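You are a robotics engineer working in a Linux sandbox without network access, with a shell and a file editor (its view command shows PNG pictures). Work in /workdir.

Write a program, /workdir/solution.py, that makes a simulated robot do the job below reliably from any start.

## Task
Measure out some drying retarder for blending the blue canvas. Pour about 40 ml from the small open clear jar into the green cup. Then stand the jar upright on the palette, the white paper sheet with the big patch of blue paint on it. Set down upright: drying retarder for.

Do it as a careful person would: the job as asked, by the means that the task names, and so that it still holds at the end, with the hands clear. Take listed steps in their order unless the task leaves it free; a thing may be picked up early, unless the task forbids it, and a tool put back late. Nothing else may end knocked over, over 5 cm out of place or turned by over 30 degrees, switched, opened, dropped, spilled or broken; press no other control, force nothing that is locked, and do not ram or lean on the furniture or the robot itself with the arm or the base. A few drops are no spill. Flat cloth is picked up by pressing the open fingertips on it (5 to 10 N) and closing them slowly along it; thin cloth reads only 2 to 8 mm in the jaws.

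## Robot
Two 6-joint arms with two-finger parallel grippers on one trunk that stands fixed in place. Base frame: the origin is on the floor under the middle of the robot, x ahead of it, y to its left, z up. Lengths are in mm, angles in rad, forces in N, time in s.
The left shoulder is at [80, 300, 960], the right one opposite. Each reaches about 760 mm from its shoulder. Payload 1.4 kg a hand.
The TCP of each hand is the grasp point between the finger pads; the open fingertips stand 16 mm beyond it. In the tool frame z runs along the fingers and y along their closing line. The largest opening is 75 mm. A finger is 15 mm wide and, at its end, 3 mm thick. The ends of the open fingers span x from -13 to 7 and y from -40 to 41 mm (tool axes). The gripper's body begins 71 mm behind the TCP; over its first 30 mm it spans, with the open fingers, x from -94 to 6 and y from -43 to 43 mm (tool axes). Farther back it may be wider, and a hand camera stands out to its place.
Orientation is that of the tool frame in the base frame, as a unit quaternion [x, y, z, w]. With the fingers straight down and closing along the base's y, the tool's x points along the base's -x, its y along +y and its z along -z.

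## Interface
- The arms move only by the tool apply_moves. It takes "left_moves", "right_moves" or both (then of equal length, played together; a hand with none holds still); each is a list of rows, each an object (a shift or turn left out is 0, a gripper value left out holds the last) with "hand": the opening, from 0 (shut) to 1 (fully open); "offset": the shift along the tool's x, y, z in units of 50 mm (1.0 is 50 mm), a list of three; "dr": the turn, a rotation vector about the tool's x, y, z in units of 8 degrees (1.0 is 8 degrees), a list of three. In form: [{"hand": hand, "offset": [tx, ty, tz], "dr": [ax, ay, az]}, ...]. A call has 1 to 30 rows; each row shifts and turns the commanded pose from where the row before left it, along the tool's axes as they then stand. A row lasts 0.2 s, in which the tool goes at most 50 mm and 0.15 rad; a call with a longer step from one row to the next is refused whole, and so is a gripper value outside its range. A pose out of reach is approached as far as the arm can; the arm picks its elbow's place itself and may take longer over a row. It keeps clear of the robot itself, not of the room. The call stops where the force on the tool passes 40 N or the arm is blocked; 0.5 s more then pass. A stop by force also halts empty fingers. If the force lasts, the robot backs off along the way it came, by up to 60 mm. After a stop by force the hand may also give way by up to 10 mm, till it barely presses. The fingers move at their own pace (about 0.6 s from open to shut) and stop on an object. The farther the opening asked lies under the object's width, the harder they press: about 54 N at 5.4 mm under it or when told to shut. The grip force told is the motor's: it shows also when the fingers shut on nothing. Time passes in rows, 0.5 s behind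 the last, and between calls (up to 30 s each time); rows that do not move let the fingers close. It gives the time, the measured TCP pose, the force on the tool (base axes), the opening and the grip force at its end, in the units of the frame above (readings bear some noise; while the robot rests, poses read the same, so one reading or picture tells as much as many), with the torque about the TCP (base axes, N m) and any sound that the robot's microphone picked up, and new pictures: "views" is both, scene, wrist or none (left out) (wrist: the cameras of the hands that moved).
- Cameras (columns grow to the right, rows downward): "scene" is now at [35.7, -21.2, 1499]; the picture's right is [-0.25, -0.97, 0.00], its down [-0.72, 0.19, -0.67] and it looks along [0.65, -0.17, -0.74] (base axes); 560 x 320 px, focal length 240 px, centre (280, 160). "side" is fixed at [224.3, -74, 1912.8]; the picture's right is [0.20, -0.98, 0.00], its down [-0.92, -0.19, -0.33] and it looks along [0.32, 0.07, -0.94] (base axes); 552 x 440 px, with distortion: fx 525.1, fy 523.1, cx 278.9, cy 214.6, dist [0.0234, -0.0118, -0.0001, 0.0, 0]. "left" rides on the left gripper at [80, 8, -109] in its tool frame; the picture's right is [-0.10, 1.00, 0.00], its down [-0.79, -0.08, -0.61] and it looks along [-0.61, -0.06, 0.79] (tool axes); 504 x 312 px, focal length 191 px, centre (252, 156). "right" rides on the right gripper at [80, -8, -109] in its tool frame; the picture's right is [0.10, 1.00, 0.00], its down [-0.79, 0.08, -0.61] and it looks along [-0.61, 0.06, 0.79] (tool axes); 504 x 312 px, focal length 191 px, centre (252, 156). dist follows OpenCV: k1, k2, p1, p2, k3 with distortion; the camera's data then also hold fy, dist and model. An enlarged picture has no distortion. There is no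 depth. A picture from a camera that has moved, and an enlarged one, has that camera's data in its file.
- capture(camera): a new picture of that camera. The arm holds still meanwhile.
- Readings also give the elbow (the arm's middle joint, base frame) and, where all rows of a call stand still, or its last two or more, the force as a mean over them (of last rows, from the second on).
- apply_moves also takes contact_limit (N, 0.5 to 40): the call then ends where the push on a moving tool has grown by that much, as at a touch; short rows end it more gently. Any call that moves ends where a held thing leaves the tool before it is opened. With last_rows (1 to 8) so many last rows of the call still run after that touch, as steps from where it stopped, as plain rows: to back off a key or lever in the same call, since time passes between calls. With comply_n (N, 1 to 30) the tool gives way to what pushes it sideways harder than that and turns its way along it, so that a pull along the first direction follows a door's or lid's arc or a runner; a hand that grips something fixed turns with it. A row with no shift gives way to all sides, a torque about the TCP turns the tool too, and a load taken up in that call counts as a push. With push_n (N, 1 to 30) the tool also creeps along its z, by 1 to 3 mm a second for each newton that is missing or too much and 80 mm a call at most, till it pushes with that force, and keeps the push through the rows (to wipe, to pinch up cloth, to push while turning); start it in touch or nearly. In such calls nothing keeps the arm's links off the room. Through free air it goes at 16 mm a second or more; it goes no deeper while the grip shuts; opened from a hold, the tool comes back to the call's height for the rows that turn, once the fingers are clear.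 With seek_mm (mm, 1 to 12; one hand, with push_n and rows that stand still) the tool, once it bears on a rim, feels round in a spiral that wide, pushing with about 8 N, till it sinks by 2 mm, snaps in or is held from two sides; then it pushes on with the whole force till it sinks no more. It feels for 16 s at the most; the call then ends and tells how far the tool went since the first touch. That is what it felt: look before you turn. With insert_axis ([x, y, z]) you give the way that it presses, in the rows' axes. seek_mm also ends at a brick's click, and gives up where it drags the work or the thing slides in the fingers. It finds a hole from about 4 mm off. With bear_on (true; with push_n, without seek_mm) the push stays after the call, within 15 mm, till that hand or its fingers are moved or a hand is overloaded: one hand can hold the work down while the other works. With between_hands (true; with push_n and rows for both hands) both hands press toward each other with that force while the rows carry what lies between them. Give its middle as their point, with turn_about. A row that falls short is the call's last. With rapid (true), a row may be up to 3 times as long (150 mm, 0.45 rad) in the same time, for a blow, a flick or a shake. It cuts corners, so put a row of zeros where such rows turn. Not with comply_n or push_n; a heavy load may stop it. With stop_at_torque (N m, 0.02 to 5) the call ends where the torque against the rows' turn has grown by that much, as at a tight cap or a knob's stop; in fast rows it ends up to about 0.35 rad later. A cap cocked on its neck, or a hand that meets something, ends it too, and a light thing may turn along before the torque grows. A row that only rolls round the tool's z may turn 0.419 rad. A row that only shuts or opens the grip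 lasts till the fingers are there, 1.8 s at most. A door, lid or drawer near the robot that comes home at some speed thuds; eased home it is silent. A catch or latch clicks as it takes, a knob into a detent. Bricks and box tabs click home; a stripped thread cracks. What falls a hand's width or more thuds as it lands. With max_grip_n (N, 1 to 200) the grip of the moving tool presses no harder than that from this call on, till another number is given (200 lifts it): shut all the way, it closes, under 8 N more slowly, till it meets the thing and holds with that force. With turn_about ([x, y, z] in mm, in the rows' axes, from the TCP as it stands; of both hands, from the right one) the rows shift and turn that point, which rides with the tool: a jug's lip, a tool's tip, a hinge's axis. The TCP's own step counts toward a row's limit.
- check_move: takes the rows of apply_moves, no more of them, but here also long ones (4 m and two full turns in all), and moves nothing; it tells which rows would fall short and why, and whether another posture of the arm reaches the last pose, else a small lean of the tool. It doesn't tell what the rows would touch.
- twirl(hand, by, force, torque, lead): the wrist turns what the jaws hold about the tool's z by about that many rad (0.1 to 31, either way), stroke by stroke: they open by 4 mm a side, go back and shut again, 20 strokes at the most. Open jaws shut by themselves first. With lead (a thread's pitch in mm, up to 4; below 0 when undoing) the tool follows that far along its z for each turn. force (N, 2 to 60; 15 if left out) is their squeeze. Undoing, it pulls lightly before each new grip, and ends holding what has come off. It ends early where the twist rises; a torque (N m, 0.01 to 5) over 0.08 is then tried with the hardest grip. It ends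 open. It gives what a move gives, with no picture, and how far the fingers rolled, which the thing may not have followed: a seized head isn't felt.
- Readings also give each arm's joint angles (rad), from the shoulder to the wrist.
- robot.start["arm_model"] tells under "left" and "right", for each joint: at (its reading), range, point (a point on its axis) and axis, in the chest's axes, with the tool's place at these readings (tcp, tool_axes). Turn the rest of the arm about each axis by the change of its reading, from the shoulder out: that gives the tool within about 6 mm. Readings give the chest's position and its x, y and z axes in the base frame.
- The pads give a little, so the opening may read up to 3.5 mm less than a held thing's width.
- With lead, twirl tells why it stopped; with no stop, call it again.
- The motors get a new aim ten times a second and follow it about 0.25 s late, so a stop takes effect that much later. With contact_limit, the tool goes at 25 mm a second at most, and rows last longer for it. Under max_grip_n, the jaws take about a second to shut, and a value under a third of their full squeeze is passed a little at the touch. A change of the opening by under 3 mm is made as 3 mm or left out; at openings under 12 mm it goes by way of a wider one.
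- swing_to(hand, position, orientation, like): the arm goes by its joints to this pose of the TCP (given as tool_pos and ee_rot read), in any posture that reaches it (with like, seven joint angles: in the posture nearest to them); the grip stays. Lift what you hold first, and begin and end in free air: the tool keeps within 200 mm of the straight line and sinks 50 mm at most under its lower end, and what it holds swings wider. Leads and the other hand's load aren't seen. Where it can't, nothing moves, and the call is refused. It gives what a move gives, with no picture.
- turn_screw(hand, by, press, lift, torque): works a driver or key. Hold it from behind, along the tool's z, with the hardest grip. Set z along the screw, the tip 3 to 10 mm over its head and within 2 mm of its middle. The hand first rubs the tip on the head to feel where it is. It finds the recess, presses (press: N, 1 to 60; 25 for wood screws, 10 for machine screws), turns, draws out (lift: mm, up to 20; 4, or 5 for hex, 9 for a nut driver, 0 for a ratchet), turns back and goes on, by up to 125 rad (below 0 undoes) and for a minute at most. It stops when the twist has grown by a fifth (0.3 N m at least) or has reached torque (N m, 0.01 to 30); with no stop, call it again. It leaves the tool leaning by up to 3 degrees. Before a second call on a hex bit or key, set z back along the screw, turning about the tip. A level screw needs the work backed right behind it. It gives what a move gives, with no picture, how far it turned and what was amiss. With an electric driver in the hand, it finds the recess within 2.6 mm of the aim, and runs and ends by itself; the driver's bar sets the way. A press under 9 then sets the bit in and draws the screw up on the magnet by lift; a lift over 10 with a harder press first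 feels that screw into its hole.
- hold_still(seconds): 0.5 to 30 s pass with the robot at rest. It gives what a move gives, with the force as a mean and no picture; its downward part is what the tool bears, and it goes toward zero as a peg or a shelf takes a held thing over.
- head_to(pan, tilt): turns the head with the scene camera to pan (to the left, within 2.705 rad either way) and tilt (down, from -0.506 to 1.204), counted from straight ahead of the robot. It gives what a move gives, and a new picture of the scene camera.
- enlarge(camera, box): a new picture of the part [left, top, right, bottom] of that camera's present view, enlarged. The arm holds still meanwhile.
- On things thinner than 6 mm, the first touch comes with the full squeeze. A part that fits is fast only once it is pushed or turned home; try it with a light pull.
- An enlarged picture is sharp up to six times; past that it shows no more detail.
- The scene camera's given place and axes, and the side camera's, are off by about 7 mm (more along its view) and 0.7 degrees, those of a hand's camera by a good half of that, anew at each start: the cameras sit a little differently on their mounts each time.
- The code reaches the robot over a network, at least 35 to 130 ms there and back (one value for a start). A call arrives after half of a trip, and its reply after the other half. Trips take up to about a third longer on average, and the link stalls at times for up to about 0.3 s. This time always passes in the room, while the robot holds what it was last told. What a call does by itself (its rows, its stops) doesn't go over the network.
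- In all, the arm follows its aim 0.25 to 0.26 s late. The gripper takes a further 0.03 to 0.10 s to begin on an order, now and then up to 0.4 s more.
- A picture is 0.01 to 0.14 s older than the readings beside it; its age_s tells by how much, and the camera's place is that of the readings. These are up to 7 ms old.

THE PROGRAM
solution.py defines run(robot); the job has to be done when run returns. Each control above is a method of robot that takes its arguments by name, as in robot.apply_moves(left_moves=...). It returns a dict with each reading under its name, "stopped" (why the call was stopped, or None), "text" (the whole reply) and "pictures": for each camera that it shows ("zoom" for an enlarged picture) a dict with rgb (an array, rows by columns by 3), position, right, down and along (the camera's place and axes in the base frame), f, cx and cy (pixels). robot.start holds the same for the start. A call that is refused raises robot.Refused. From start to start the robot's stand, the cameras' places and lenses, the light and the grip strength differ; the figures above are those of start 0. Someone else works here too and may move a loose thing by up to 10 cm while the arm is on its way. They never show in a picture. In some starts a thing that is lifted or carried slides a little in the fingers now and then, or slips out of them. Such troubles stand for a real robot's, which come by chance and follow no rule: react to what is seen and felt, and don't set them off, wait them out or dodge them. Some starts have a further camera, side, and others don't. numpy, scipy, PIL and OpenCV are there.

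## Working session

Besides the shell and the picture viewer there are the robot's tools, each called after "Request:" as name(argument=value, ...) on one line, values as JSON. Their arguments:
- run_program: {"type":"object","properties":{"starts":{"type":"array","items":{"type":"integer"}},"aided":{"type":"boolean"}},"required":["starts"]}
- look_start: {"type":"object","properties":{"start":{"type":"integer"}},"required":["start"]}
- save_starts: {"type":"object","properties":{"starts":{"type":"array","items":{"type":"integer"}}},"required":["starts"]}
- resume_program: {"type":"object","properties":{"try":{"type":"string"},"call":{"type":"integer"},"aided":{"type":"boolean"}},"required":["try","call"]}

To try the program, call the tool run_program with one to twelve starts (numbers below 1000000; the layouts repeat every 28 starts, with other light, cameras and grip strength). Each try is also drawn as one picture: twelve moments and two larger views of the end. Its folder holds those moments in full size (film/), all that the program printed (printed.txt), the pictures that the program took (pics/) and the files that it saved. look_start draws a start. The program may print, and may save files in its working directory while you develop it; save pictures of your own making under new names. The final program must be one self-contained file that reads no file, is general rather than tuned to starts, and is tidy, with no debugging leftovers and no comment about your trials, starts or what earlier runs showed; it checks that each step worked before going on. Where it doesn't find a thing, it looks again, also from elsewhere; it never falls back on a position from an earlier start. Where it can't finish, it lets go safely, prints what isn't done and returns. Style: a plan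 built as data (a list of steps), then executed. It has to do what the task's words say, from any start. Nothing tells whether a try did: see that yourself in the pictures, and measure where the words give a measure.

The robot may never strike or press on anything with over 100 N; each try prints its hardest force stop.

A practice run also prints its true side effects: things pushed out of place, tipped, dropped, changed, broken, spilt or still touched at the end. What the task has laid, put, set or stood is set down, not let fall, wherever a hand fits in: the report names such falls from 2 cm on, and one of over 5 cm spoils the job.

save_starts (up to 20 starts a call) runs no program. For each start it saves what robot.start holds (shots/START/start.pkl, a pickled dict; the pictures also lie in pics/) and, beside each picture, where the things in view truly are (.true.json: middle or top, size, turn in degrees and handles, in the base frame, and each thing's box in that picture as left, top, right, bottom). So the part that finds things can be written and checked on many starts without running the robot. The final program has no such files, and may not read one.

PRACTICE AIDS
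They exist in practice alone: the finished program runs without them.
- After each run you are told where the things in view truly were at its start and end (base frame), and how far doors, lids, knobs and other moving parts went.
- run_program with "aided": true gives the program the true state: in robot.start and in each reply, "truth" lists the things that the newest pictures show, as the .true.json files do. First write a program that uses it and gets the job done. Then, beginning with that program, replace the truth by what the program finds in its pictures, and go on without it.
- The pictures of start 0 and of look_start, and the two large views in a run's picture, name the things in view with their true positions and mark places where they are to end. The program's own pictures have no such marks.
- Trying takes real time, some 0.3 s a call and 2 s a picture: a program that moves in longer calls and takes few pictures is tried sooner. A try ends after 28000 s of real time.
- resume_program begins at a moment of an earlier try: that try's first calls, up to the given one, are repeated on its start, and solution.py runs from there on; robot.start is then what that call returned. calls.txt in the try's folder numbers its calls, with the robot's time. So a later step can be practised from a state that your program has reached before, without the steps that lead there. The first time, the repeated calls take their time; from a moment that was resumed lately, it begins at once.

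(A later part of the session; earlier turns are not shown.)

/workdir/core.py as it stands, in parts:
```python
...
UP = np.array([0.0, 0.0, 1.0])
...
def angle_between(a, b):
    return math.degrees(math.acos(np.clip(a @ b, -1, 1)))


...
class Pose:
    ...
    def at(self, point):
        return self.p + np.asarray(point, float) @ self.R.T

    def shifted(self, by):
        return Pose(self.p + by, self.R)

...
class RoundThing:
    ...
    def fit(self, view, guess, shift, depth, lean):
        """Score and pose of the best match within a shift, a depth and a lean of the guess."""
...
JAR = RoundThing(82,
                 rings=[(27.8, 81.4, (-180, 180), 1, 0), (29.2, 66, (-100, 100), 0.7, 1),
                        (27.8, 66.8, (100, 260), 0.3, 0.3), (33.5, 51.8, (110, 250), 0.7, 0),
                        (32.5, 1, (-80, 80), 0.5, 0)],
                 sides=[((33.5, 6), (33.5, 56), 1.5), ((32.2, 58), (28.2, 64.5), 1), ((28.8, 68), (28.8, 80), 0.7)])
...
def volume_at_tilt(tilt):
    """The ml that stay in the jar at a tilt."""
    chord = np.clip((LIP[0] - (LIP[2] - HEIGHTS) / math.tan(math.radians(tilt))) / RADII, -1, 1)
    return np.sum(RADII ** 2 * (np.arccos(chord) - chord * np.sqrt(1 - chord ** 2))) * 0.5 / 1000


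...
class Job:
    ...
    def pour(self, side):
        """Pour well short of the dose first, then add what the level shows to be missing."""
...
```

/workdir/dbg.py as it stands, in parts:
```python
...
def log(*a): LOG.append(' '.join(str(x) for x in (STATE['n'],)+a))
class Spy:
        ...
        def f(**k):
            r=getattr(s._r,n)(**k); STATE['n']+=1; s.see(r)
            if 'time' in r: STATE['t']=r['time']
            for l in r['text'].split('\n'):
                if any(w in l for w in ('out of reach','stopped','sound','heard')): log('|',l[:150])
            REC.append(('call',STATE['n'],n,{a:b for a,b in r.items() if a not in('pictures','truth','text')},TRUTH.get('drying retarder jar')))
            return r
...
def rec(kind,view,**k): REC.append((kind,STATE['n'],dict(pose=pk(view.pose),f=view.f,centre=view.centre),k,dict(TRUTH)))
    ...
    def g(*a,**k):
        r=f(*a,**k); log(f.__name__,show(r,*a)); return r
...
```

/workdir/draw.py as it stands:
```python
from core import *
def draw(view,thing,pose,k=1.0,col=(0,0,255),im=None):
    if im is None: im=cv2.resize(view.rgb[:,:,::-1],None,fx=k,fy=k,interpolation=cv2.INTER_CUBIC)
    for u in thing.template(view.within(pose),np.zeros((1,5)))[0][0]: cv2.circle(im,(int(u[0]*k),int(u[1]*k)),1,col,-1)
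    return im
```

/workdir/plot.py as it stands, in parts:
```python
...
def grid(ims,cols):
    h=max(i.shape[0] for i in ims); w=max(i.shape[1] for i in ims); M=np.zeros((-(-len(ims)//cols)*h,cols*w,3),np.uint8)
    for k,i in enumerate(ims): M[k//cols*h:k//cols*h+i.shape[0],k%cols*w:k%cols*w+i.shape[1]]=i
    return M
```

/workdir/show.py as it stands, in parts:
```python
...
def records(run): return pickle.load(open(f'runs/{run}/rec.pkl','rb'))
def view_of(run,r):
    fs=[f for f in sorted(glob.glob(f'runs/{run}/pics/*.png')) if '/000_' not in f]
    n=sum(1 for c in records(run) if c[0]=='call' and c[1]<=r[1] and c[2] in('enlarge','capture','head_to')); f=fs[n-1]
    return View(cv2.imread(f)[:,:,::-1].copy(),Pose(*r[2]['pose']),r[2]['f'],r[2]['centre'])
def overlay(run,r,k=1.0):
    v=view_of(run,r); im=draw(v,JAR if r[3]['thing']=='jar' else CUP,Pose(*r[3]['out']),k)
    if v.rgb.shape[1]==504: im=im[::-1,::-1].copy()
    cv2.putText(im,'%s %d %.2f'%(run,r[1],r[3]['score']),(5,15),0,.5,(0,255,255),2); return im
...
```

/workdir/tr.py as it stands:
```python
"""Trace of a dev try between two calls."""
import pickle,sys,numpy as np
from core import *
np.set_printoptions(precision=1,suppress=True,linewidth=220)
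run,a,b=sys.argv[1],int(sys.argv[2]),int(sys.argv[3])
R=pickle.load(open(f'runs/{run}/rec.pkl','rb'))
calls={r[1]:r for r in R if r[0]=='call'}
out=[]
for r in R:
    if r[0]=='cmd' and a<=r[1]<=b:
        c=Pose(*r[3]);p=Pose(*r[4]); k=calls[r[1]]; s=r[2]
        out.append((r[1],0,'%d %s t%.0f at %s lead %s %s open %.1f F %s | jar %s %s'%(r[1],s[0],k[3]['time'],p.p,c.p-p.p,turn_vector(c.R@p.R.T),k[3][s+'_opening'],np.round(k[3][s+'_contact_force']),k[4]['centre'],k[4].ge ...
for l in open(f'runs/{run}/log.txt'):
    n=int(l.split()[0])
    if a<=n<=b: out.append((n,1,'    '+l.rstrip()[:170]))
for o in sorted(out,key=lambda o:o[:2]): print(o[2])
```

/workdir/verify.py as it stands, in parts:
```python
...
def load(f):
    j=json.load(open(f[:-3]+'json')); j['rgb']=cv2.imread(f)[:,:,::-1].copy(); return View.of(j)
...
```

```bash
cd /workdir && cat show.py; grep -v "  fit" runs/023_start90/log.txt | cut -c1-150
```

```text
from core import *
from draw import draw
from plot import grid
import pickle,sys,glob,functools
@functools.cache
def records(run): return pickle.load(open(f'runs/{run}/rec.pkl','rb'))
def view_of(run,r):
    fs=[f for f in sorted(glob.glob(f'runs/{run}/pics/*.png')) if '/000_' not in f]
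    n=sum(1 for c in records(run) if c[0]=='call' and c[1]<=r[1] and c[2] in('enlarge','capture','head_to')); f=fs[n-1]
    return View(cv2.imread(f)[:,:,::-1].copy(),Pose(*r[2]['pose']),r[2]['f'],r[2]['centre'])
def overlay(run,r,k=1.0):
    v=view_of(run,r); im=draw(v,JAR if r[3]['thing']=='jar' else CUP,Pose(*r[3]['out']),k)
    if v.rgb.shape[1]==504: im=im[::-1,::-1].copy()
    cv2.putText(im,'%s %d %.2f'%(run,r[1],r[3]['score']),(5,15),0,.5,(0,255,255),2); return im
if __name__=='__main__':
    run=sys.argv[1]; sel=[int(a) for a in sys.argv[2:]]
    ims=[overlay(run,r) for r in records(run) if r[0]=='fit' and (not sel or r[1] in sel)]
    cv2.imwrite('view/a.png',grid(ims,3 if len(ims)<10 else 4))
1 mount_error 0.80 [-3.7  3.8  0.6]
4 mount_error 0.81 [-9.   4.   8.3]
10 level_from_above 0.049 105.2
10 survey poured 0.0 jar [ 548.1 -119.2  859.4] cup [583.6 197.2 862.4] spot [ 602.8 -312.1  859.4] ([543.0, -119.0, 901.0], 0)
24 check_load [ 4.7 -0.8 33.4] open 65.7 ([542.0, -121.0, 901.0], 0)
30 check_load [ 5.2 -1.2 57.9] open 64.8 ([540.0, -119.0, 908.0], 1)
38 level_from_above 0.051 104.5
38 survey poured 0.0 jar [ 545.9 -119.6  858.8] cup [584.  197.4 861.9] spot [ 603.4 -312.   858.8] ([540.0, -119.0, 901.0], 0)
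52 check_load [ 9.5 -0.6 36. ] open 65.0 ([540.0, -120.0, 901.0], 0)
55 check_load [ 7.4 -1.1 36.3] open 65.0 ([540.0, -120.0, 937.0], 1)
62 check_load [12.2 -0.8 35.6] open 63.8 ([465.0, 110.0, 1033.0], 16)
62 level_in_hand 0.49 101.0
65 check_load [12.2 -0.8 35.6] open 63.8 ([562.0, 141.0, 1020.0], 51)
70 check_load [12.2 -0.8 35.6] open 63.8 ([563.0, 142.0, 1013.0], 64)
73 check_load [12.2 -0.8 35.6] open 63.6 ([562.0, 142.0, 1015.0], 67)
74 pour_to goal 69.2 reached 68.9
78 check_load [18.9 -0.6 35.1] open 62.5 ([466.0, 114.0, 1034.0], 15)
78 level_in_hand 0.59 80.6
82 check_load [18.9 -0.6 35.1] open 62.5 ([565.0, 140.0, 1013.0], 56)
88 check_load [21.2 -0.3 37.4] open 62.3 ([560.0, 143.0, 1025.0], 71)
92 check_load [21.2 -0.3 37.4] open 62.3 ([561.0, 144.0, 1031.0], 74)
93 pour_to goal 74.1 reached 74.2
96 check_load [21.2 -0.3 37.4] open 62.1 ([473.0, 113.0, 1034.0], 21)
96 level_in_hand 0.51 53.8
100 check_load [21.2 -0.3 37.4] open 62.1 ([509.0, -94.0, 963.0], 1)
102 aim 11.0 ([510.0, -96.0, 901.0], 1)
103 aim 4.5 ([510.0, -96.0, 902.0], 1)
111 level_from_above 0.035 57.7
111 survey poured 47.2 jar [515.8 -96.7 859. ] cup [583.6 197.2 862.4] spot [ 603.2 -312.   859. ] ([510.0, -97.0, 901.0], 0)
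127 check_load [ 6.2  0.4 34.4] open 65.0 ([511.0, -98.0, 901.0], 0)
131 check_load [ 6.2  0.4 34.4] open 65.0 ([511.0, -98.0, 936.0], 0)
134 check_load [ 6.2  0.4 34.4] open 65.0 ([600.0, -307.0, 942.0], 1)
136 aim 10.6 ([600.0, -309.0, 902.0], 1)
137 aim 4.5 ([601.0, -309.0, 902.0], 1)
145 level_from_above 0.152 166.1
145 survey poured 47.2 jar [ 606.2 -309.7  858. ] cup [583.8 197.3 862.1] spot [ 611.  -305.6  858. ] ([601.0, -309.0, 901.0], 0)
145 t 220.4
```

```bash
cd /workdir && python3 tr.py 023_start112 131 152; python3 - <<'E'
from show import *
ims=[]
for run,sel in (('023_start54',(97,100,102)),('022_start59',(241,245,246)),('023_start112',(133,136,139,140))):
    rs=[r for r in records(run) if r[0]=='fit' and r[1] in sel][-3:]
    ims+=[overlay(run,r) for r in rs]
cv2.imwrite('view/a.png',grid(ims,3))
E
```

```text
    131   fit jar (7, 7, 3) 0.46 [-0.4 -0.4 -0.2] [ 0. -0.]
132 r t188 at [536.5 -96.6 910.3] lead [-1.4  0.3 -5.1] [-0.3  0.7 -0.1] open 64.8 F [-1. -0.  1.] | jar [529.0, -107.0, 901.0] 0
    133   fit jar (10, 7, 3) 0.48 [-1.1  0.5  0.7] [0.2 0.2]
    133 check_load [ 8.4  0.3 35.1] open 64.8 ([529.0, -107.0, 901.0], 0)
134 r t190 at [530.3 -98.5 925.8] lead [ 4.8  2.2 14.4] [ 0.8 -1.7 -0.2] open 64.8 F [-2.  1. -4.] | jar [523.0, -110.0, 916.0] 3
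135 r t192 at [538.3 -96.2 946.3] lead [ 3.9  1.9 12.7] [ 0.8 -1.9 -0.1] open 64.8 F [ 6.  2. -0.] | jar [531.0, -107.0, 935.0] 0
    136   fit jar (10, 7, 3) 0.46 [-0.   0.1  0.2] [ 0.2 -0.4]
    136 check_load [ 8.4  0.3 35.1] open 64.8 ([531.0, -107.0, 935.0], 0)
137 r t196 at [ 614.3 -298.5  963.2] lead [ 1.4 -3.5 -4.2] [-0.5  0.3 -0.5] open 53.2 F [-12.   1.   0.] | jar [605.0, -288.0, 906.0] 10
    137 !! moved palette sheet [645.0, -324.0, 862.0] [670.0, -378.0, 862.0]
138 r t201 at [ 534.6 -101.8  967.5] lead [ 4.   1.8 13.8] [ 0.5 -1.9  0.1] open 53.2 F [ 1. -1. -4.] | jar [527.0, -110.0, 908.0] 5
139 r t202 at [538.1 -97.  986.5] lead [ 3.2  2.2 12.8] [ 0.9 -1.4  0.3] open 53.2 F [ 1. -0. -2.] | jar [531.0, -103.0, 926.0] 6
    140   fit jar (10, 7, 3) 0.47 [-1.2 10.4 -8.2] [7.3 0.5]
    140 check_load [ 8.8  0.7 84.9] open 53.2 ([531.0, -103.0, 926.0], 6)
141 r t204 at [536.4 -95.2 977.6] lead [ 3.3  1.7 11.4] [-0.  -2.   0.3] open 53.2 F [ 6.  2. -0.] | jar [531.0, -107.0, 917.0] 1
142 r t206 at [538.7 -94.7 959.7] lead [ -1.2  -1.3 -12.3] [-1.   0.8  0.2] open 53.2 F [4. 0. 6.] | jar [534.0, -107.0, 901.0] 0
    142 aim 12.3 ([534.0, -107.0, 901.0], 0)
143 r t208 at [538.7 -95.2 960.5] lead [ 0.   0.5 -4.8] [-0.1  0.2  0.1] open 53.2 F [2. 0. 3.] | jar [534.0, -107.0, 901.0] 0
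    143 aim 4.8 ([534.0, -107.0, 901.0], 0)
144 r t209 at [538.9 -94.7 959.3] lead [-0.2  0.  -3.6] [-0.1  0.4  0.1] open 74.9 F [2. 1. 1.] | jar [534.0, -107.0, 901.0] 0
145 r t211 at [ 472.  -123.4  993.6] lead [-2.2 -0.9  2.1] [-0.1  0.1 -0.2] open 74.9 F [8. 3. 2.] | jar [534.0, -107.0, 901.0] 0
146 r t212 at [ 472.  -123.4  993.5] lead [-2.2 -0.9  2.2] [-0.1  0.1 -0.2] open 74.9 F [4. 1. 0.] | jar [534.0, -107.0, 901.0] 0
147 r t215 at [ 336.6 -451.7 1047.4] lead [1.2 0.8 4.8] [-0.3 -0.8  0.2] open 74.9 F [2. 3. 0.] | jar [534.0, -107.0, 901.0] 0
    149   fit cup (16, 70, 0) 0.65 [ 11.    3.7 -20.4] [0. 0.]
    151   fit jar (10, 25, 0) 0.50 [ 2.7 -1.3 -3.7] [0. 0.]
    151 level_from_above 0.035 68.5
    151 survey poured 40.7 jar [ 541.7 -106.3  866.1] cup [578.1 199.4 869.8] spot [ 635.9 -368.7  866.1] ([534.0, -107.0, 901.0], 0)
152 r t222 at [ 478.  -133.5 1000.5] lead [ 0.8  2.3 -0.6] [-0.2  0.3  0.6] open 74.9 F [-0. -1. -1.] | jar [534.0, -107.0, 901.0] 0
```

View /workdir/view/a.png

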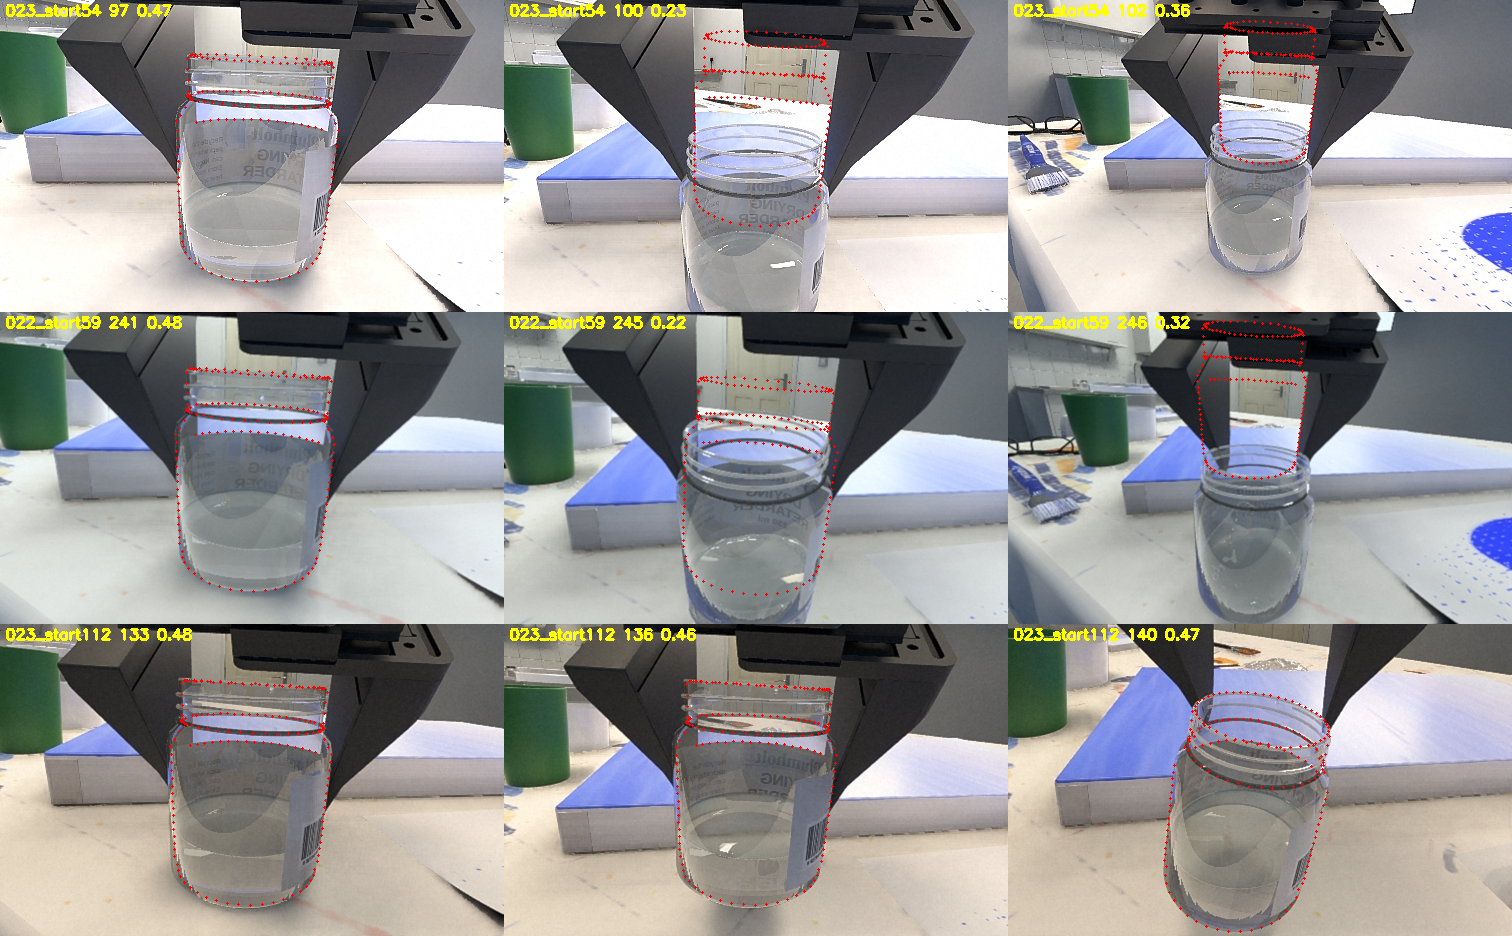

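```bash
cd /workdir && python3 tr.py 023_start59 24 36 | cut -c1-170; grep -n "out of reach" runs/023*/log.txt | cut -c1-200; cat > t26.py <<'E'
"""Residual of each pour, with the tilt from the kept load or from the fit made at the pour."""
from core import *
import pickle,glob,re
for d in sorted(glob.glob('runs/01[5-8]_*')+glob.glob('runs/02[23]_*')):
    try: R=pickle.load(open(d+'/rec.pkl','rb'))
    except Exception: continue
    L=[l.split() for l in open(d+'/log.txt')]
    out=[]
    for i,l in enumerate(L):
        if l[1]!='pour_to': continue
        n=int(l[0]); g=next((float(m[3]) for m in L[i:] if m[1]=='level_in_hand'),None)
        fits=[r for r in R if r[0]=='fit' and r[3]['thing']=='jar' and r[1]<n][-2:]
        if g is None: continue
        t=[angle_between(UP,Pose(*f[3]['out']).axis) for f in fits]; k=[angle_between(UP,Pose(*f[3]['guess']).axis) for f in fits]
        out.append((g-volume_at_tilt(float(l[5])),g-volume_at_tilt(t[1]),g-volume_at_tilt(k[1]+(t[0]-k[0]+t[1]-k[1])/2),fits[1][3]['score']))
    if len(out)>1: print(d[5:],'kept %5.1f fit %5.1f both %5.1f'%tuple(np.subtract(out[-1],out[-2])[:3]),' '.join('(%.1f %.1f %.2f)'%(o[0],o[1],o[3]) for o in out))
E
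python3 t26.py
```

```text
    24   fit jar (7, 7, 3) 0.37 [-3.  -0.6 -1. ] [-0.  -0.2]
25 l t34 at [ 542.7 -130.2  899.6] lead [-1.2 -1.2  7.1] [-0.4 -0.5  0.2] open 75.0 F [ 5. -4.  0.] | jar [543.0, -119.0, 901.0] 0
26 l t35 at [ 542.8 -130.3  908.4] lead [-1.  -2.2 11. ] [-0.8 -0.8  0.2] open 75.0 F [11. -9. -1.] | jar [543.0, -119.0, 901.0] 0
27 l t36 at [ 542.5 -130.6  910.1] lead [-0.5 -3.  13.1] [-1.2 -0.9  0.2] open 75.0 F [ 1.  0. -2.] | jar [543.0, -119.0, 901.0] 0
28 l t37 at [ 542.4 -130.7  910.6] lead [-0.4 -2.9 12.6] [-1.  -0.8  0.2] open 65.8 F [ 1. -0. -0.] | jar [544.0, -118.0, 901.0] 0
    29   fit jar (10, 7, 3) 0.40 [0.1 0.6 1.4] [ 0.  -0.1]
    29 check_load [ 5.1 -0.5 30.9] open 65.8 ([544.0, -118.0, 901.0], 0)
30 l t39 at [ 539.8 -128.2  938.3] lead [ 2.2 -5.4 19.9] [-1.9 -1.9  0.2] open 65.8 F [-4.  4. -3.] | jar [541.0, -116.0, 929.0] 1
31 l t40 at [ 542.2 -130.6  945.1] lead [ 2.6 -6.  20.8] [-2.2 -2.2  0.1] open 65.8 F [-2.  2. -3.] | jar [543.0, -118.0, 936.0] 0
    32   fit jar (10, 7, 3) 0.40 [1.1 0.4 0.2] [0.3 0.3]
    32 check_load [ 5.1 -0.5 30.9] open 65.8 ([543.0, -118.0, 936.0], 0)
33 l t42 at [ 508.  -100.6 1035.2] lead [-0.5 -2.7 25.7] [-2.5 -2.4  0.1] open 65.8 F [ 1. -2. -3.] | jar [509.0, -89.0, 1026.0] 1
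34 l t45 at [ 468.6   93.6 1059.3] lead [-0.   1.7 12.3] [-0.7 -1.6  0.2] open 64.3 F [ 3. -2. -1.] | jar [462.0, 101.0, 1060.0] 18
35 l t46 at [ 466.3   98.9 1048.7] lead [2.8 0.8 9.5] [-0.4 -1.6 -0.1] open 64.3 F [ 2.  0. -2.] | jar [461.0, 108.0, 1050.0] 19
    36   fit cup (40, 45, 6) 0.64 [  4.5   4.2 -11.8] [0.  0.1]
runs/023_start59/log.txt:45:82 | left hand out of reach, approached as far as the arm can: row 1 (row 1: the arm is stretched; short by 4.0 mm and 0.017 rad)
015_start1 kept  -1.5 fit  23.7 both  22.5 (4.2 -75.1 0.45) (2.7 -51.4 0.46)
015_start10 kept  -0.1 fit  20.6 both  20.2 (4.6 -68.3 0.42) (4.4 -47.7 0.41)
015_start11 kept  -0.4 fit  18.7 both  14.0 (4.1 -65.9 0.50) (3.7 -47.2 0.48)
015_start12 kept  -0.5 fit  13.7 both  14.3 (6.4 -61.1 0.39) (5.9 -47.4 0.40)
015_start8 kept  -1.3 fit  25.6 both  24.4 (4.0 -71.9 0.38) (2.7 -46.3 0.36)
015_start9 kept   0.7 fit  28.4 both  27.9 (2.3 -70.8 0.45) (3.0 -42.4 0.45)
016_start15 kept  -0.2 fit   2.4 both   2.7 (4.7 0.7 0.43) (4.5 3.1 0.42)
016_start16 kept   1.6 fit   1.5 both   4.1 (0.2 0.8 0.43) (1.8 2.3 0.46)
018_start14 kept  -1.3 fit  -2.1 both  -1.5 (8.6 7.4 0.38) (7.3 5.3 0.36)
018_start17 kept  -2.2 fit  -1.8 both  -1.5 (7.3 8.1 0.40) (5.1 6.3 0.42)
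018_start3 kept  -1.2 fit  -1.2 both  -0.1 (7.2 4.9 0.41) (6.0 3.7 0.41)
022_start59 kept   0.9 fit  -1.1 both   0.8 (6.3 7.4 0.46) (6.9 6.2 0.44) (7.8 5.1 0.45)
023_start112 kept  -0.6 fit   0.5 both  -0.1 (7.0 5.1 0.39) (6.4 5.6 0.40)
023_start48 kept  -0.2 fit   2.8 both  -0.6 (1.5 1.1 0.36) (1.3 3.9 0.37)
023_start54 kept   0.2 fit   2.5 both   2.6 (4.3 3.5 0.36) (4.5 6.0 0.36)
023_start59 kept  -2.4 fit  -0.6 both  -0.9 (8.3 9.1 0.37) (5.9 8.5 0.42)
023_start84 kept  -1.3 fit  -6.3 both  -5.3 (5.4 9.2 0.39) (4.0 2.9 0.38)
023_start87 kept  -0.7 fit  -3.3 both  -2.1 (11.1 8.5 0.41) (10.4 5.1 0.42)
023_start90 kept  -7.4 fit  -1.7 both  -1.8 (11.5 6.1 0.39) (4.0 4.4 0.40)
```

```bash
cd /workdir && cat > t27.py <<'E'
"""The second look of check_load, on the saved pictures of slips."""
from show import *
import time
np.set_printoptions(precision=1,suppress=True)
ims=[]
for d in sorted(glob.glob('runs/01[5-8]_*')+glob.glob('runs/02[23]_*')):
    run=d[5:]
    try: R=records(run)
    except Exception: continue
    for r in R:
        if r[0]=='fit' and r[3]['thing']=='jar' and r[3]['search'][0]>=20 and r[3]['search'][2]>=8:
            v=view_of(run,r); g=Pose(*r[3]['guess']); t=time.process_time()
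            fits=[JAR.fit(v,g.shifted(-drop*UP),10,8,5) for drop in (0,16,32,48)]
            tr=r[4].get('drying retarder jar',{})
            print(run,r[1],r[3]['search'],'old %.2f'%r[3]['score'],Pose(*r[3]['out']).p-g.p,'|',' '.join('%.2f %s'%(s,p.at(41*UP)-g.at(41*UP)) for s,p in fits),tr.get('centre'),'%.1fs'%(time.process_time()-t))
E
python3 t27.py; python3 - <<'E'
import glob,re,numpy as np
s=[]
for f in glob.glob('/workdir/runs/01[5-8]_*/log.txt')+glob.glob('/workdir/runs/02[23]_*/log.txt'):
    s+=[float(m) for m in re.findall(r'fit jar \(10, 7, 3\) (\S+)',open(f).read())]
print(len(s),np.percentile(s,[1,3,5,10,25,50,75]), np.histogram(s,np.arange(.15,.6,.025)))
E
```

```text
022_start59 32 (38, 16, 9) old 0.42 [ -1.1   1.7 -15.3] | 0.31 [  0.5   0.9 -15.6] 0.42 [ -2.    2.6 -15.4] 0.24 [ -1.8   2.7 -30.5] 0.21 [  4.9  -9.4 -43.7] [539.0, -115.0, 917.0] 1.2s
022_start59 210 (38, 16, 9) old 0.41 [ -0.5   0.1 -18.1] | 0.23 [11.5  7.   7.9] 0.41 [ -1.5  -0.2 -18.1] 0.41 [ -2.1  -0.4 -17.8] 0.25 [ -2.2  -0.5 -31.8] [528.0, -102.0, 915.0] 1.2s
022_start59 246 (38, 16, 9) old 0.32 [15.7 16.4 29.4] | 0.20 [-1.5  0.7  7.2] 0.21 [  0.9   3.5 -20.7] 0.37 [-14.6  -4.8 -39. ] 0.39 [-16.3  -7.  -38. ] [517.0, -106.0, 901.0] 1.2s
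023_start48 30 (38, 16, 9) old 0.29 [0.1 0.7 0.5] | 0.29 [1.4 0.2 0.5] 0.22 [  2.1   0.2 -11.5] 0.18 [  2.8  -1.1 -26. ] 0.16 [  4.6  -2.8 -52.3] [494.0, -68.0, 901.0] 1.4s
023_start48 35 (38, 16, 9) old 0.29 [ 3.9 -3.   1.9] | 0.29 [ 1.2 -0.5  1.8] 0.22 [  3.   -1.8 -10.7] 0.17 [  3.4  -2.  -20.4] 0.15 [  2.2   2.7 -50.9] [493.0, -67.0, 933.0] 1.4s
023_start54 102 (38, 16, 9) old 0.36 [29.6 15.6 28.4] | 0.21 [ 9.2  4.9 -8.4] 0.34 [  5.4   4.  -15.4] 0.46 [ -1.3  -0.3 -31.3] 0.26 [ -1.8  -0.6 -45.6] [497.0, -72.0, 902.0] 1.2s
023_start59 80 (38, 16, 9) old 0.43 [ 2.8 -2.8 -8.1] | 0.24 [ 1.1 -2.2 -3. ] 0.43 [-2.   1.5 -8.7] 0.23 [  1.7  -1.2 -23.2] 0.16 [  6.7  -4.9 -37.9] [512.0, -94.0, 955.0] 1.2s
023_start84 118 (38, 16, 9) old 0.48 [ -0.6   0.8 -19.1] | 0.32 [ 7.2 -0.9 -3.3] 0.48 [ -4.7  -0.3 -19.2] 0.47 [ -5.   -0.4 -19.1] 0.26 [ -3.6   0.5 -34.5] [594.0, -303.0, 920.0] 1.2s
023_start90 30 (38, 16, 9) old 0.40 [ -0.1   1.1 -24.5] | 0.24 [  0.3  -2.2 -12.7] 0.40 [ -0.4   1.1 -24.4] 0.40 [ -0.5   1.1 -24.4] 0.26 [  3.   -0.7 -51.1] [540.0, -119.0, 908.0] 1.2s
440 [0.24 0.34 0.35 0.36 0.38 0.4  0.43] (array([  0,   0,   2,   3,   1,   0,   3,   6,  69,  96, 145,  45,  51,
        13,   3,   2,   0]), array([0.15 , 0.175, 0.2  , 0.225, 0.25 , 0.275, 0.3  , 0.325, 0.35 ,
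       0.375, 0.4  , 0.425, 0.45 , 0.475, 0.5  , 0.525, 0.55 , 0.575]))
```

```bash
cd /workdir && python3 tr.py 023_start59 74 92 | cut -c1-190; python3 tr.py 023_start84 110 124 | cut -c1-190; python3 - <<'E'
import pickle,glob,numpy as np
from core import *
# how far the hand stays above its command in free air, by hand and load
o={}
for d in sorted(glob.glob('runs/018_*')+glob.glob('runs/023_*')):
    if d.endswith('54'): continue
    R=pickle.load(open(d+'/rec.pkl','rb')); calls={r[1]:r for r in R if r[0]=='call'}
    for r in R:
        if r[0]=='cmd':
            j=calls[r[1]][4]; held=r[6] is not None
            if held and (j is None or j['centre'][2]<905): continue
            o.setdefault((r[2],held),[]).append((r[4][0][2]-r[3][0][2],d[5:],r[1]))
for k,v in o.items(): print(k,len(v),[(round(a,1),b,c) for a,b,c in sorted(v)[::-1][:6]])
E
```

```text
    74   fit jar (10, 7, 3) 0.47 [0.5 0.  0.1] [-0.3  0.4]
    74 check_load [ 9.7 -0.7 33.1] open 64.1 ([472.0, 112.0, 1036.0], 20)
    74 level_in_hand 0.66 51.9
75 l t114 at [ 478.9  104.9 1035.2] lead [1.8 0.8 9.2] [-0.9 -1.8  0. ] open 64.1 F [ 7. -4.  2.] | jar [471.0, 113.0, 1028.0] 0
76 l t118 at [ 519.  -105.3  979. ] lead [ 0.9 -4.6  3.3] [-0.4 -0.8 -0.4] open 64.1 F [-2.  1. -1.] | jar [515.0, -89.0, 961.0] 10
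77 l t119 at [ 515.8 -111.1  973.5] lead [ 3.3 -4.2  2.9] [-0.5 -0.6 -0. ] open 64.1 F [ 2. -1. -0.] | jar [512.0, -94.0, 955.0] 9
    78   fit jar (10, 7, 3) 0.25 [-0.6  1.3 -3.4] [2.7 1.2]
79 l t120 at [ 515.9 -111.   973.2] lead [ 3.2 -4.3  3.2] [-0.5 -0.6 -0. ] open 64.1 F [-3.  3. -2.] | jar [512.0, -94.0, 955.0] 9
    80   fit jar (38, 16, 9) 0.43 [ 4.  -0.3 -8.1] [-0.  -9.1]
    80 check_load [12.2 -0.4 39.8] open 64.1 ([512.0, -94.0, 955.0], 9)
81 l t128 at [ 523.3 -116.7  945.7] lead [ 0.   0.8 -7.2] [0.8 1.3 0.3] open 64.1 F [ 0. -0.  0.] | jar [505.0, -89.0, 904.0] 2
82 l t129 at [ 520.  -113.8  939.7] lead [-0.1  0.9 -7.1] [0.8 1.3 0.3] open 64.1 F [-6.  5. -1.] | jar [506.0, -90.0, 915.0] 1
    82 | left hand out of reach, approached as far as the arm can: row 1 (row 1: the arm is stretched; short by 4.0 mm and 0.017 rad)
83 l t130 at [ 520.7 -113.5  939.6] lead [ -0.6   2.4 -11. ] [1.2 1.8 0.2] open 64.1 F [-1.  1.  0.] | jar [507.0, -91.0, 922.0] 1
84 l t131 at [ 518.3 -110.9  920.2] lead [1.3 1.2 4.6] [0.1 0.5 0. ] open 64.1 F [ 4. -3. -1.] | jar [504.0, -89.0, 901.0] 0
85 l t132 at [ 518.5 -111.3  922.9] lead [1.1 1.6 1.9] [0.5 0.3 0. ] open 75.0 F [ 1. -1.  0.] | jar [503.0, -88.0, 901.0] 0
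86 l t134 at [466.9 -63.4 967.3] lead [-3.1  3.8 -2.5] [ 1.   1.  -0.1] open 75.0 F [ 6. -7.  3.] | jar [503.0, -88.0, 901.0] 0
87 l t135 at [463.6 -60.1 976.5] lead [0.2 0.5 6. ] [ 0.4  0.4 -0. ] open 75.0 F [-8.  7. -5.] | jar [503.0, -88.0, 901.0] 0
88 l t139 at [ 337.   451.3 1043.5] lead [ 3.2 -0.8 12.5] [ 1.1  0.7 -0. ] open 75.0 F [-1. -0.  2.] | jar [503.0, -88.0, 901.0] 0
    90   fit cup (16, 70, 0) 0.65 [  6.5   2.4 -16.4] [0. 0.]
    92   fit jar (10, 25, 0) 0.49 [ 3.3 -1.3 -3. ] [0. 0.]
    92 level_from_above 0.033 54.1
    92 survey poured 41.3 jar [503.3 -82.3 864.9] cup [576.4 203.8 867.8] spot [ 596.4 -304.4  864.9] ([503.0, -88.0, 901.0], 0)
110 r t163 at [ 546.9 -106.9  929.2] lead [ 2.7  1.2 10.7] [ 0.2 -1.4  0.1] open 64.8 F [-6. -2. -3.] | jar [542.0, -116.0, 921.0] 2
111 r t164 at [ 550.2 -106.2  938. ] lead [ 2.6  1.8 15.8] [ 0.4 -2.3 -0. ] open 64.8 F [ 3.  1. -1.] | jar [545.0, -115.0, 929.0] 1
112 r t164 at [ 550.6 -105.7  945.7] lead [ 2.1  1.8 13.2] [ 0.6 -2.1 -0. ] open 66.0 F [ 4.  1. -2.] | jar [545.0, -115.0, 928.0] 2
    113   fit jar (10, 7, 3) 0.46 [  1.3   0.4 -11.8] [ 0.4 -3.1]
    113 check_load [ 9.2 -0.  44.5] open 66.0 ([544.0, -115.0, 913.0], 6)
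114 r t169 at [ 605.  -302.7  968. ] lead [ 2.8 -0.9  0.7] [ 0.3 -0.2 -0.1] open 60.0 F [-8.  1. -2.] | jar [591.0, -300.0, 931.0] 7
115 r t170 at [ 607.9 -305.1  957.3] lead [ 1.5 -1.9 -2.1] [-0.4 -0.1 -0.2] open 60.0 F [ 5. -0.  2.] | jar [594.0, -303.0, 920.0] 6
    116   fit jar (10, 7, 3) 0.30 [-4.  -0.9 -2.2] [-1.7  8.7]
117 r t171 at [ 607.9 -305.3  957. ] lead [ 1.5 -1.7 -1.8] [-0.5 -0.2 -0.3] open 60.0 F [1. 0. 1.] | jar [594.0, -303.0, 920.0] 6
    118   fit jar (38, 16, 9) 0.48 [ -0.7   0.5 -19.1] [ 1.5 -5.5]
    118 check_load [15.9  1.1 62.3] open 60.0 ([594.0, -303.0, 920.0], 6)
119 r t179 at [ 613.4 -307.6  952.7] lead [ 0.9  1.3 -0.6] [-0.7 -0.1  0.2] open 60.0 F [-4. -0. -2.] | jar [595.0, -308.0, 918.0] 1
120 r t182 at [ 618.3 -306.2  935.6] lead [ -4.9   1.1 -10.3] [-0.1  1.5 -0. ] open 60.0 F [5. 0. 5.] | jar [601.0, -306.0, 901.0] 1
    120 aim 10.3 ([601.0, -306.0, 901.0], 1)
121 r t183 at [ 620.  -306.6  936. ] lead [-1.7  0.4 -4.4] [-0.   0.7  0.1] open 60.0 F [ 9. -0.  7.] | jar [603.0, -306.0, 901.0] 1
    121 aim 4.4 ([603.0, -306.0, 901.0], 1)
122 r t184 at [ 620.  -306.2  935.7] lead [-1.7  0.  -4.1] [-0.   0.7  0.1] open 74.9 F [2. 0. 1.] | jar [601.0, -307.0, 901.0] 0
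123 r t186 at [ 544.  -306.   965.7] lead [-0.7  0.6  5.9] [-0.  -0.8  0.1] open 74.9 F [5. 0. 2.] | jar [601.0, -307.0, 901.0] 0
124 r t187 at [ 542.4 -306.   981. ] lead [0.9 0.6 9.9] [-0.  -1.   0.1] open 74.9 F [-2.  0. -3.] | jar [601.0, -307.0, 901.0] 0
('left', False) 430 [(np.float64(9.4), '023_start112', 15), (np.float64(9.4), '023_start90', 44), (np.float64(9.3), '023_start62', 16), (np.float64(9.2), '023_start84', 24), (np.float64(9.1), '023_start59', 15), (np.float64(9.1), '023_start62', 15)]
('right', False) 200 [(np.float64(7.6), '018_start3', 15), (np.float64(7.4), '023_start59', 97), (np.float64(7.0), '018_start17', 431), (np.float64(6.5), '023_start112', 156), (np.float64(6.5), '023_start87', 95), (np.float64(6.5), '023_start84', 97)]
('right', True) 90 [(np.float64(4.2), '023_start112', 137), (np.float64(3.7), '018_start3', 380), (np.float64(3.5), '023_start87', 115), (np.float64(3.4), '023_start48', 113), (np.float64(3.4), '018_start14', 384), (np.float64(2.7), '018_start17', 448)]
('left', True) 645 [(np.float64(11.0), '023_start59', 83), (np.float64(7.1), '023_start59', 82), (np.float64(3.2), '023_start84', 79), (np.float64(3.2), '023_start84', 54), (np.float64(3.1), '023_start84', 55), (np.float64(3.0), '023_start48', 82)]
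```

```bash
cd /workdir && sed -n 1,125p src/4_robot.py
```

```text
# ------------------------------------------------------------------ the robot

SHOULDER_HEIGHT, SHOULDER_SWING = 960, 20   # the upper arm's hinge, and how far off the turning axis
ARM_LENGTH = 490                            # from there to the wrist, with the elbow a little bent
WRIST = np.array([-44.0, 0.0, -241.0])      # in the tool frame


class Setback(Exception):
    """A step did not work; the plan can be taken up again at an earlier step."""


class Failure(Exception):
    """The job cannot be finished."""


def eased(count):
    share = np.arange(1, count + 1) / count
    return share * share * (3 - 2 * share)


class Hand:
    """One arm. Its joints are soft, so the command leads the pose by whatever gets it there."""

    def __init__(self, robot, side):
        self.robot, self.side = robot, side
        self.skew = np.eye(3)      # from the tool's axes as read to its true ones
        self.mount = None          # how far the camera sits off its given place
        self.load = None           # the held jar in the tool frame
        self.note(robot.start)
        self.command = self.reading
        self.wide = View.of(robot.start["pictures"][side])
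        self.camera = self.reading.inv() @ self.wide.pose

    def note(self, reply):
        rotation = Rotation.from_quat(reply[self.side + "_ee_rot"]).as_matrix()
        self.reading = Pose(reply[self.side + "_tool_pos"], rotation)
        self.opening = reply[self.side + "_opening"]

    @property
    def pose(self):
        return self.reading @ Pose(R=self.skew)

    @property
    def jar(self):
        return self.pose @ self.load

    def overreach(self, target):
        """How far a pose has to come toward the shoulder for the elbow to stay bent."""
        wrist = target.at(self.skew.T @ WRIST)
        span = math.sqrt(max(ARM_LENGTH ** 2 - (wrist[2] - SHOULDER_HEIGHT) ** 2, 0))
        return max(np.linalg.norm(wrist[:2] - SHOULDERS[self.side]) - SHOULDER_SWING - span, 0)

    def play(self, rows, command=None):
        try:
            reply = self.robot.apply_moves(**{self.side + "_moves": rows})
        except self.robot.Refused as refusal:
            raise Setback(f"a move was refused: {refusal}") from refusal
        lead, opening = self.reading.inv() @ self.command, self.opening
        self.note(reply)
        if reply["stopped"]:
            self.command = self.reading
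        elif "out of reach" in reply["text"]:
            self.command = self.reading @ lead
        elif command is not None:
            self.command = command
        if self.load is not None and (self.opening < 45 or "left the tool" in reply["text"]):
            self.load = None
            raise Setback("the jar slipped out of the fingers")
        if self.load is not None and self.opening < NECK_WIDTH <= opening:
            self.load = self.load @ Pose((self.load.inv().p[2] - NECK_HEIGHT) * UP)
            raise Setback("the jar has slid down to its neck")
        if reply["stopped"]:
            raise Setback(f"the {self.side} arm stopped: {reply['stopped']}")

    def send(self, commands):
        steps = [a.inv() @ b for a, b in zip([self.command] + commands, commands)]
        for first in range(0, len(steps), 30):
            part = steps[first:first + 30]
            rows = [{"offset": (s.p / 50).tolist(), "dr": (turn_vector(s.R) / 8).tolist()} for s in part]
            self.play(rows, functools.reduce(Pose.__matmul__, part, self.command))

    def follow(self, path):
        shift, rotation = self.command.p - self.pose.p, self.command.R @ self.pose.R.T
        self.send([Pose(pose.p + shift, rotation @ pose.R) for pose in path])

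    def move(self, target, pace=30):
        """Go straight to a pose, by at most pace mm a row."""
        distance, angle = self.pose.gap(target)
        count = max(1, math.ceil(1.5 * max(distance, 5.5 * angle) / pace))
        self.follow([self.pose.toward(target, share) for share in eased(count)])

    def reach(self, target, within=3.0, pace=30):
        """Go to a pose and work off what friction leaves undone."""
        for _ in range(4):
            self.move(target, pace)
            distance, angle = self.pose.gap(target)
            if distance < within and angle < within / 2:
                return
        if distance > within + 12:
            raise Setback(f"the {self.side} hand ended {distance:.0f} mm off its goal")

    def aim(self, target, rows):
        """Take the command itself to a pose, and tell how far the hand stays above it."""
        command = target @ Pose(R=self.skew.T)
        self.send([self.command.toward(command, share) for share in eased(rows)])
        return self.pose.p[2] - target.p[2]

    def rest(self, seconds):
        self.play([{}] * round(seconds / 0.2))

    def grip(self, opening):
        self.play([{"hand": opening}])

    def look(self, point, radius):
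        camera = self.camera if self.mount is None else self.camera.shifted(self.mount)
        box = self.wide.posed(self.pose @ camera).box(point, radius)
        view = View.of(self.robot.enlarge(camera=self.side, box=box)["pictures"]["zoom"])
        self.reading = view.pose @ self.camera.inv()
        return view.posed(self.pose @ camera)

    def calibrate(self):
        """Place the camera by the open fingers in its picture."""
        if self.mount is None:
            score, shift = mount_error(self.look(self.pose.at([-12, 0, -5]), 50).within(self.pose))
            if score > 0.7:
```

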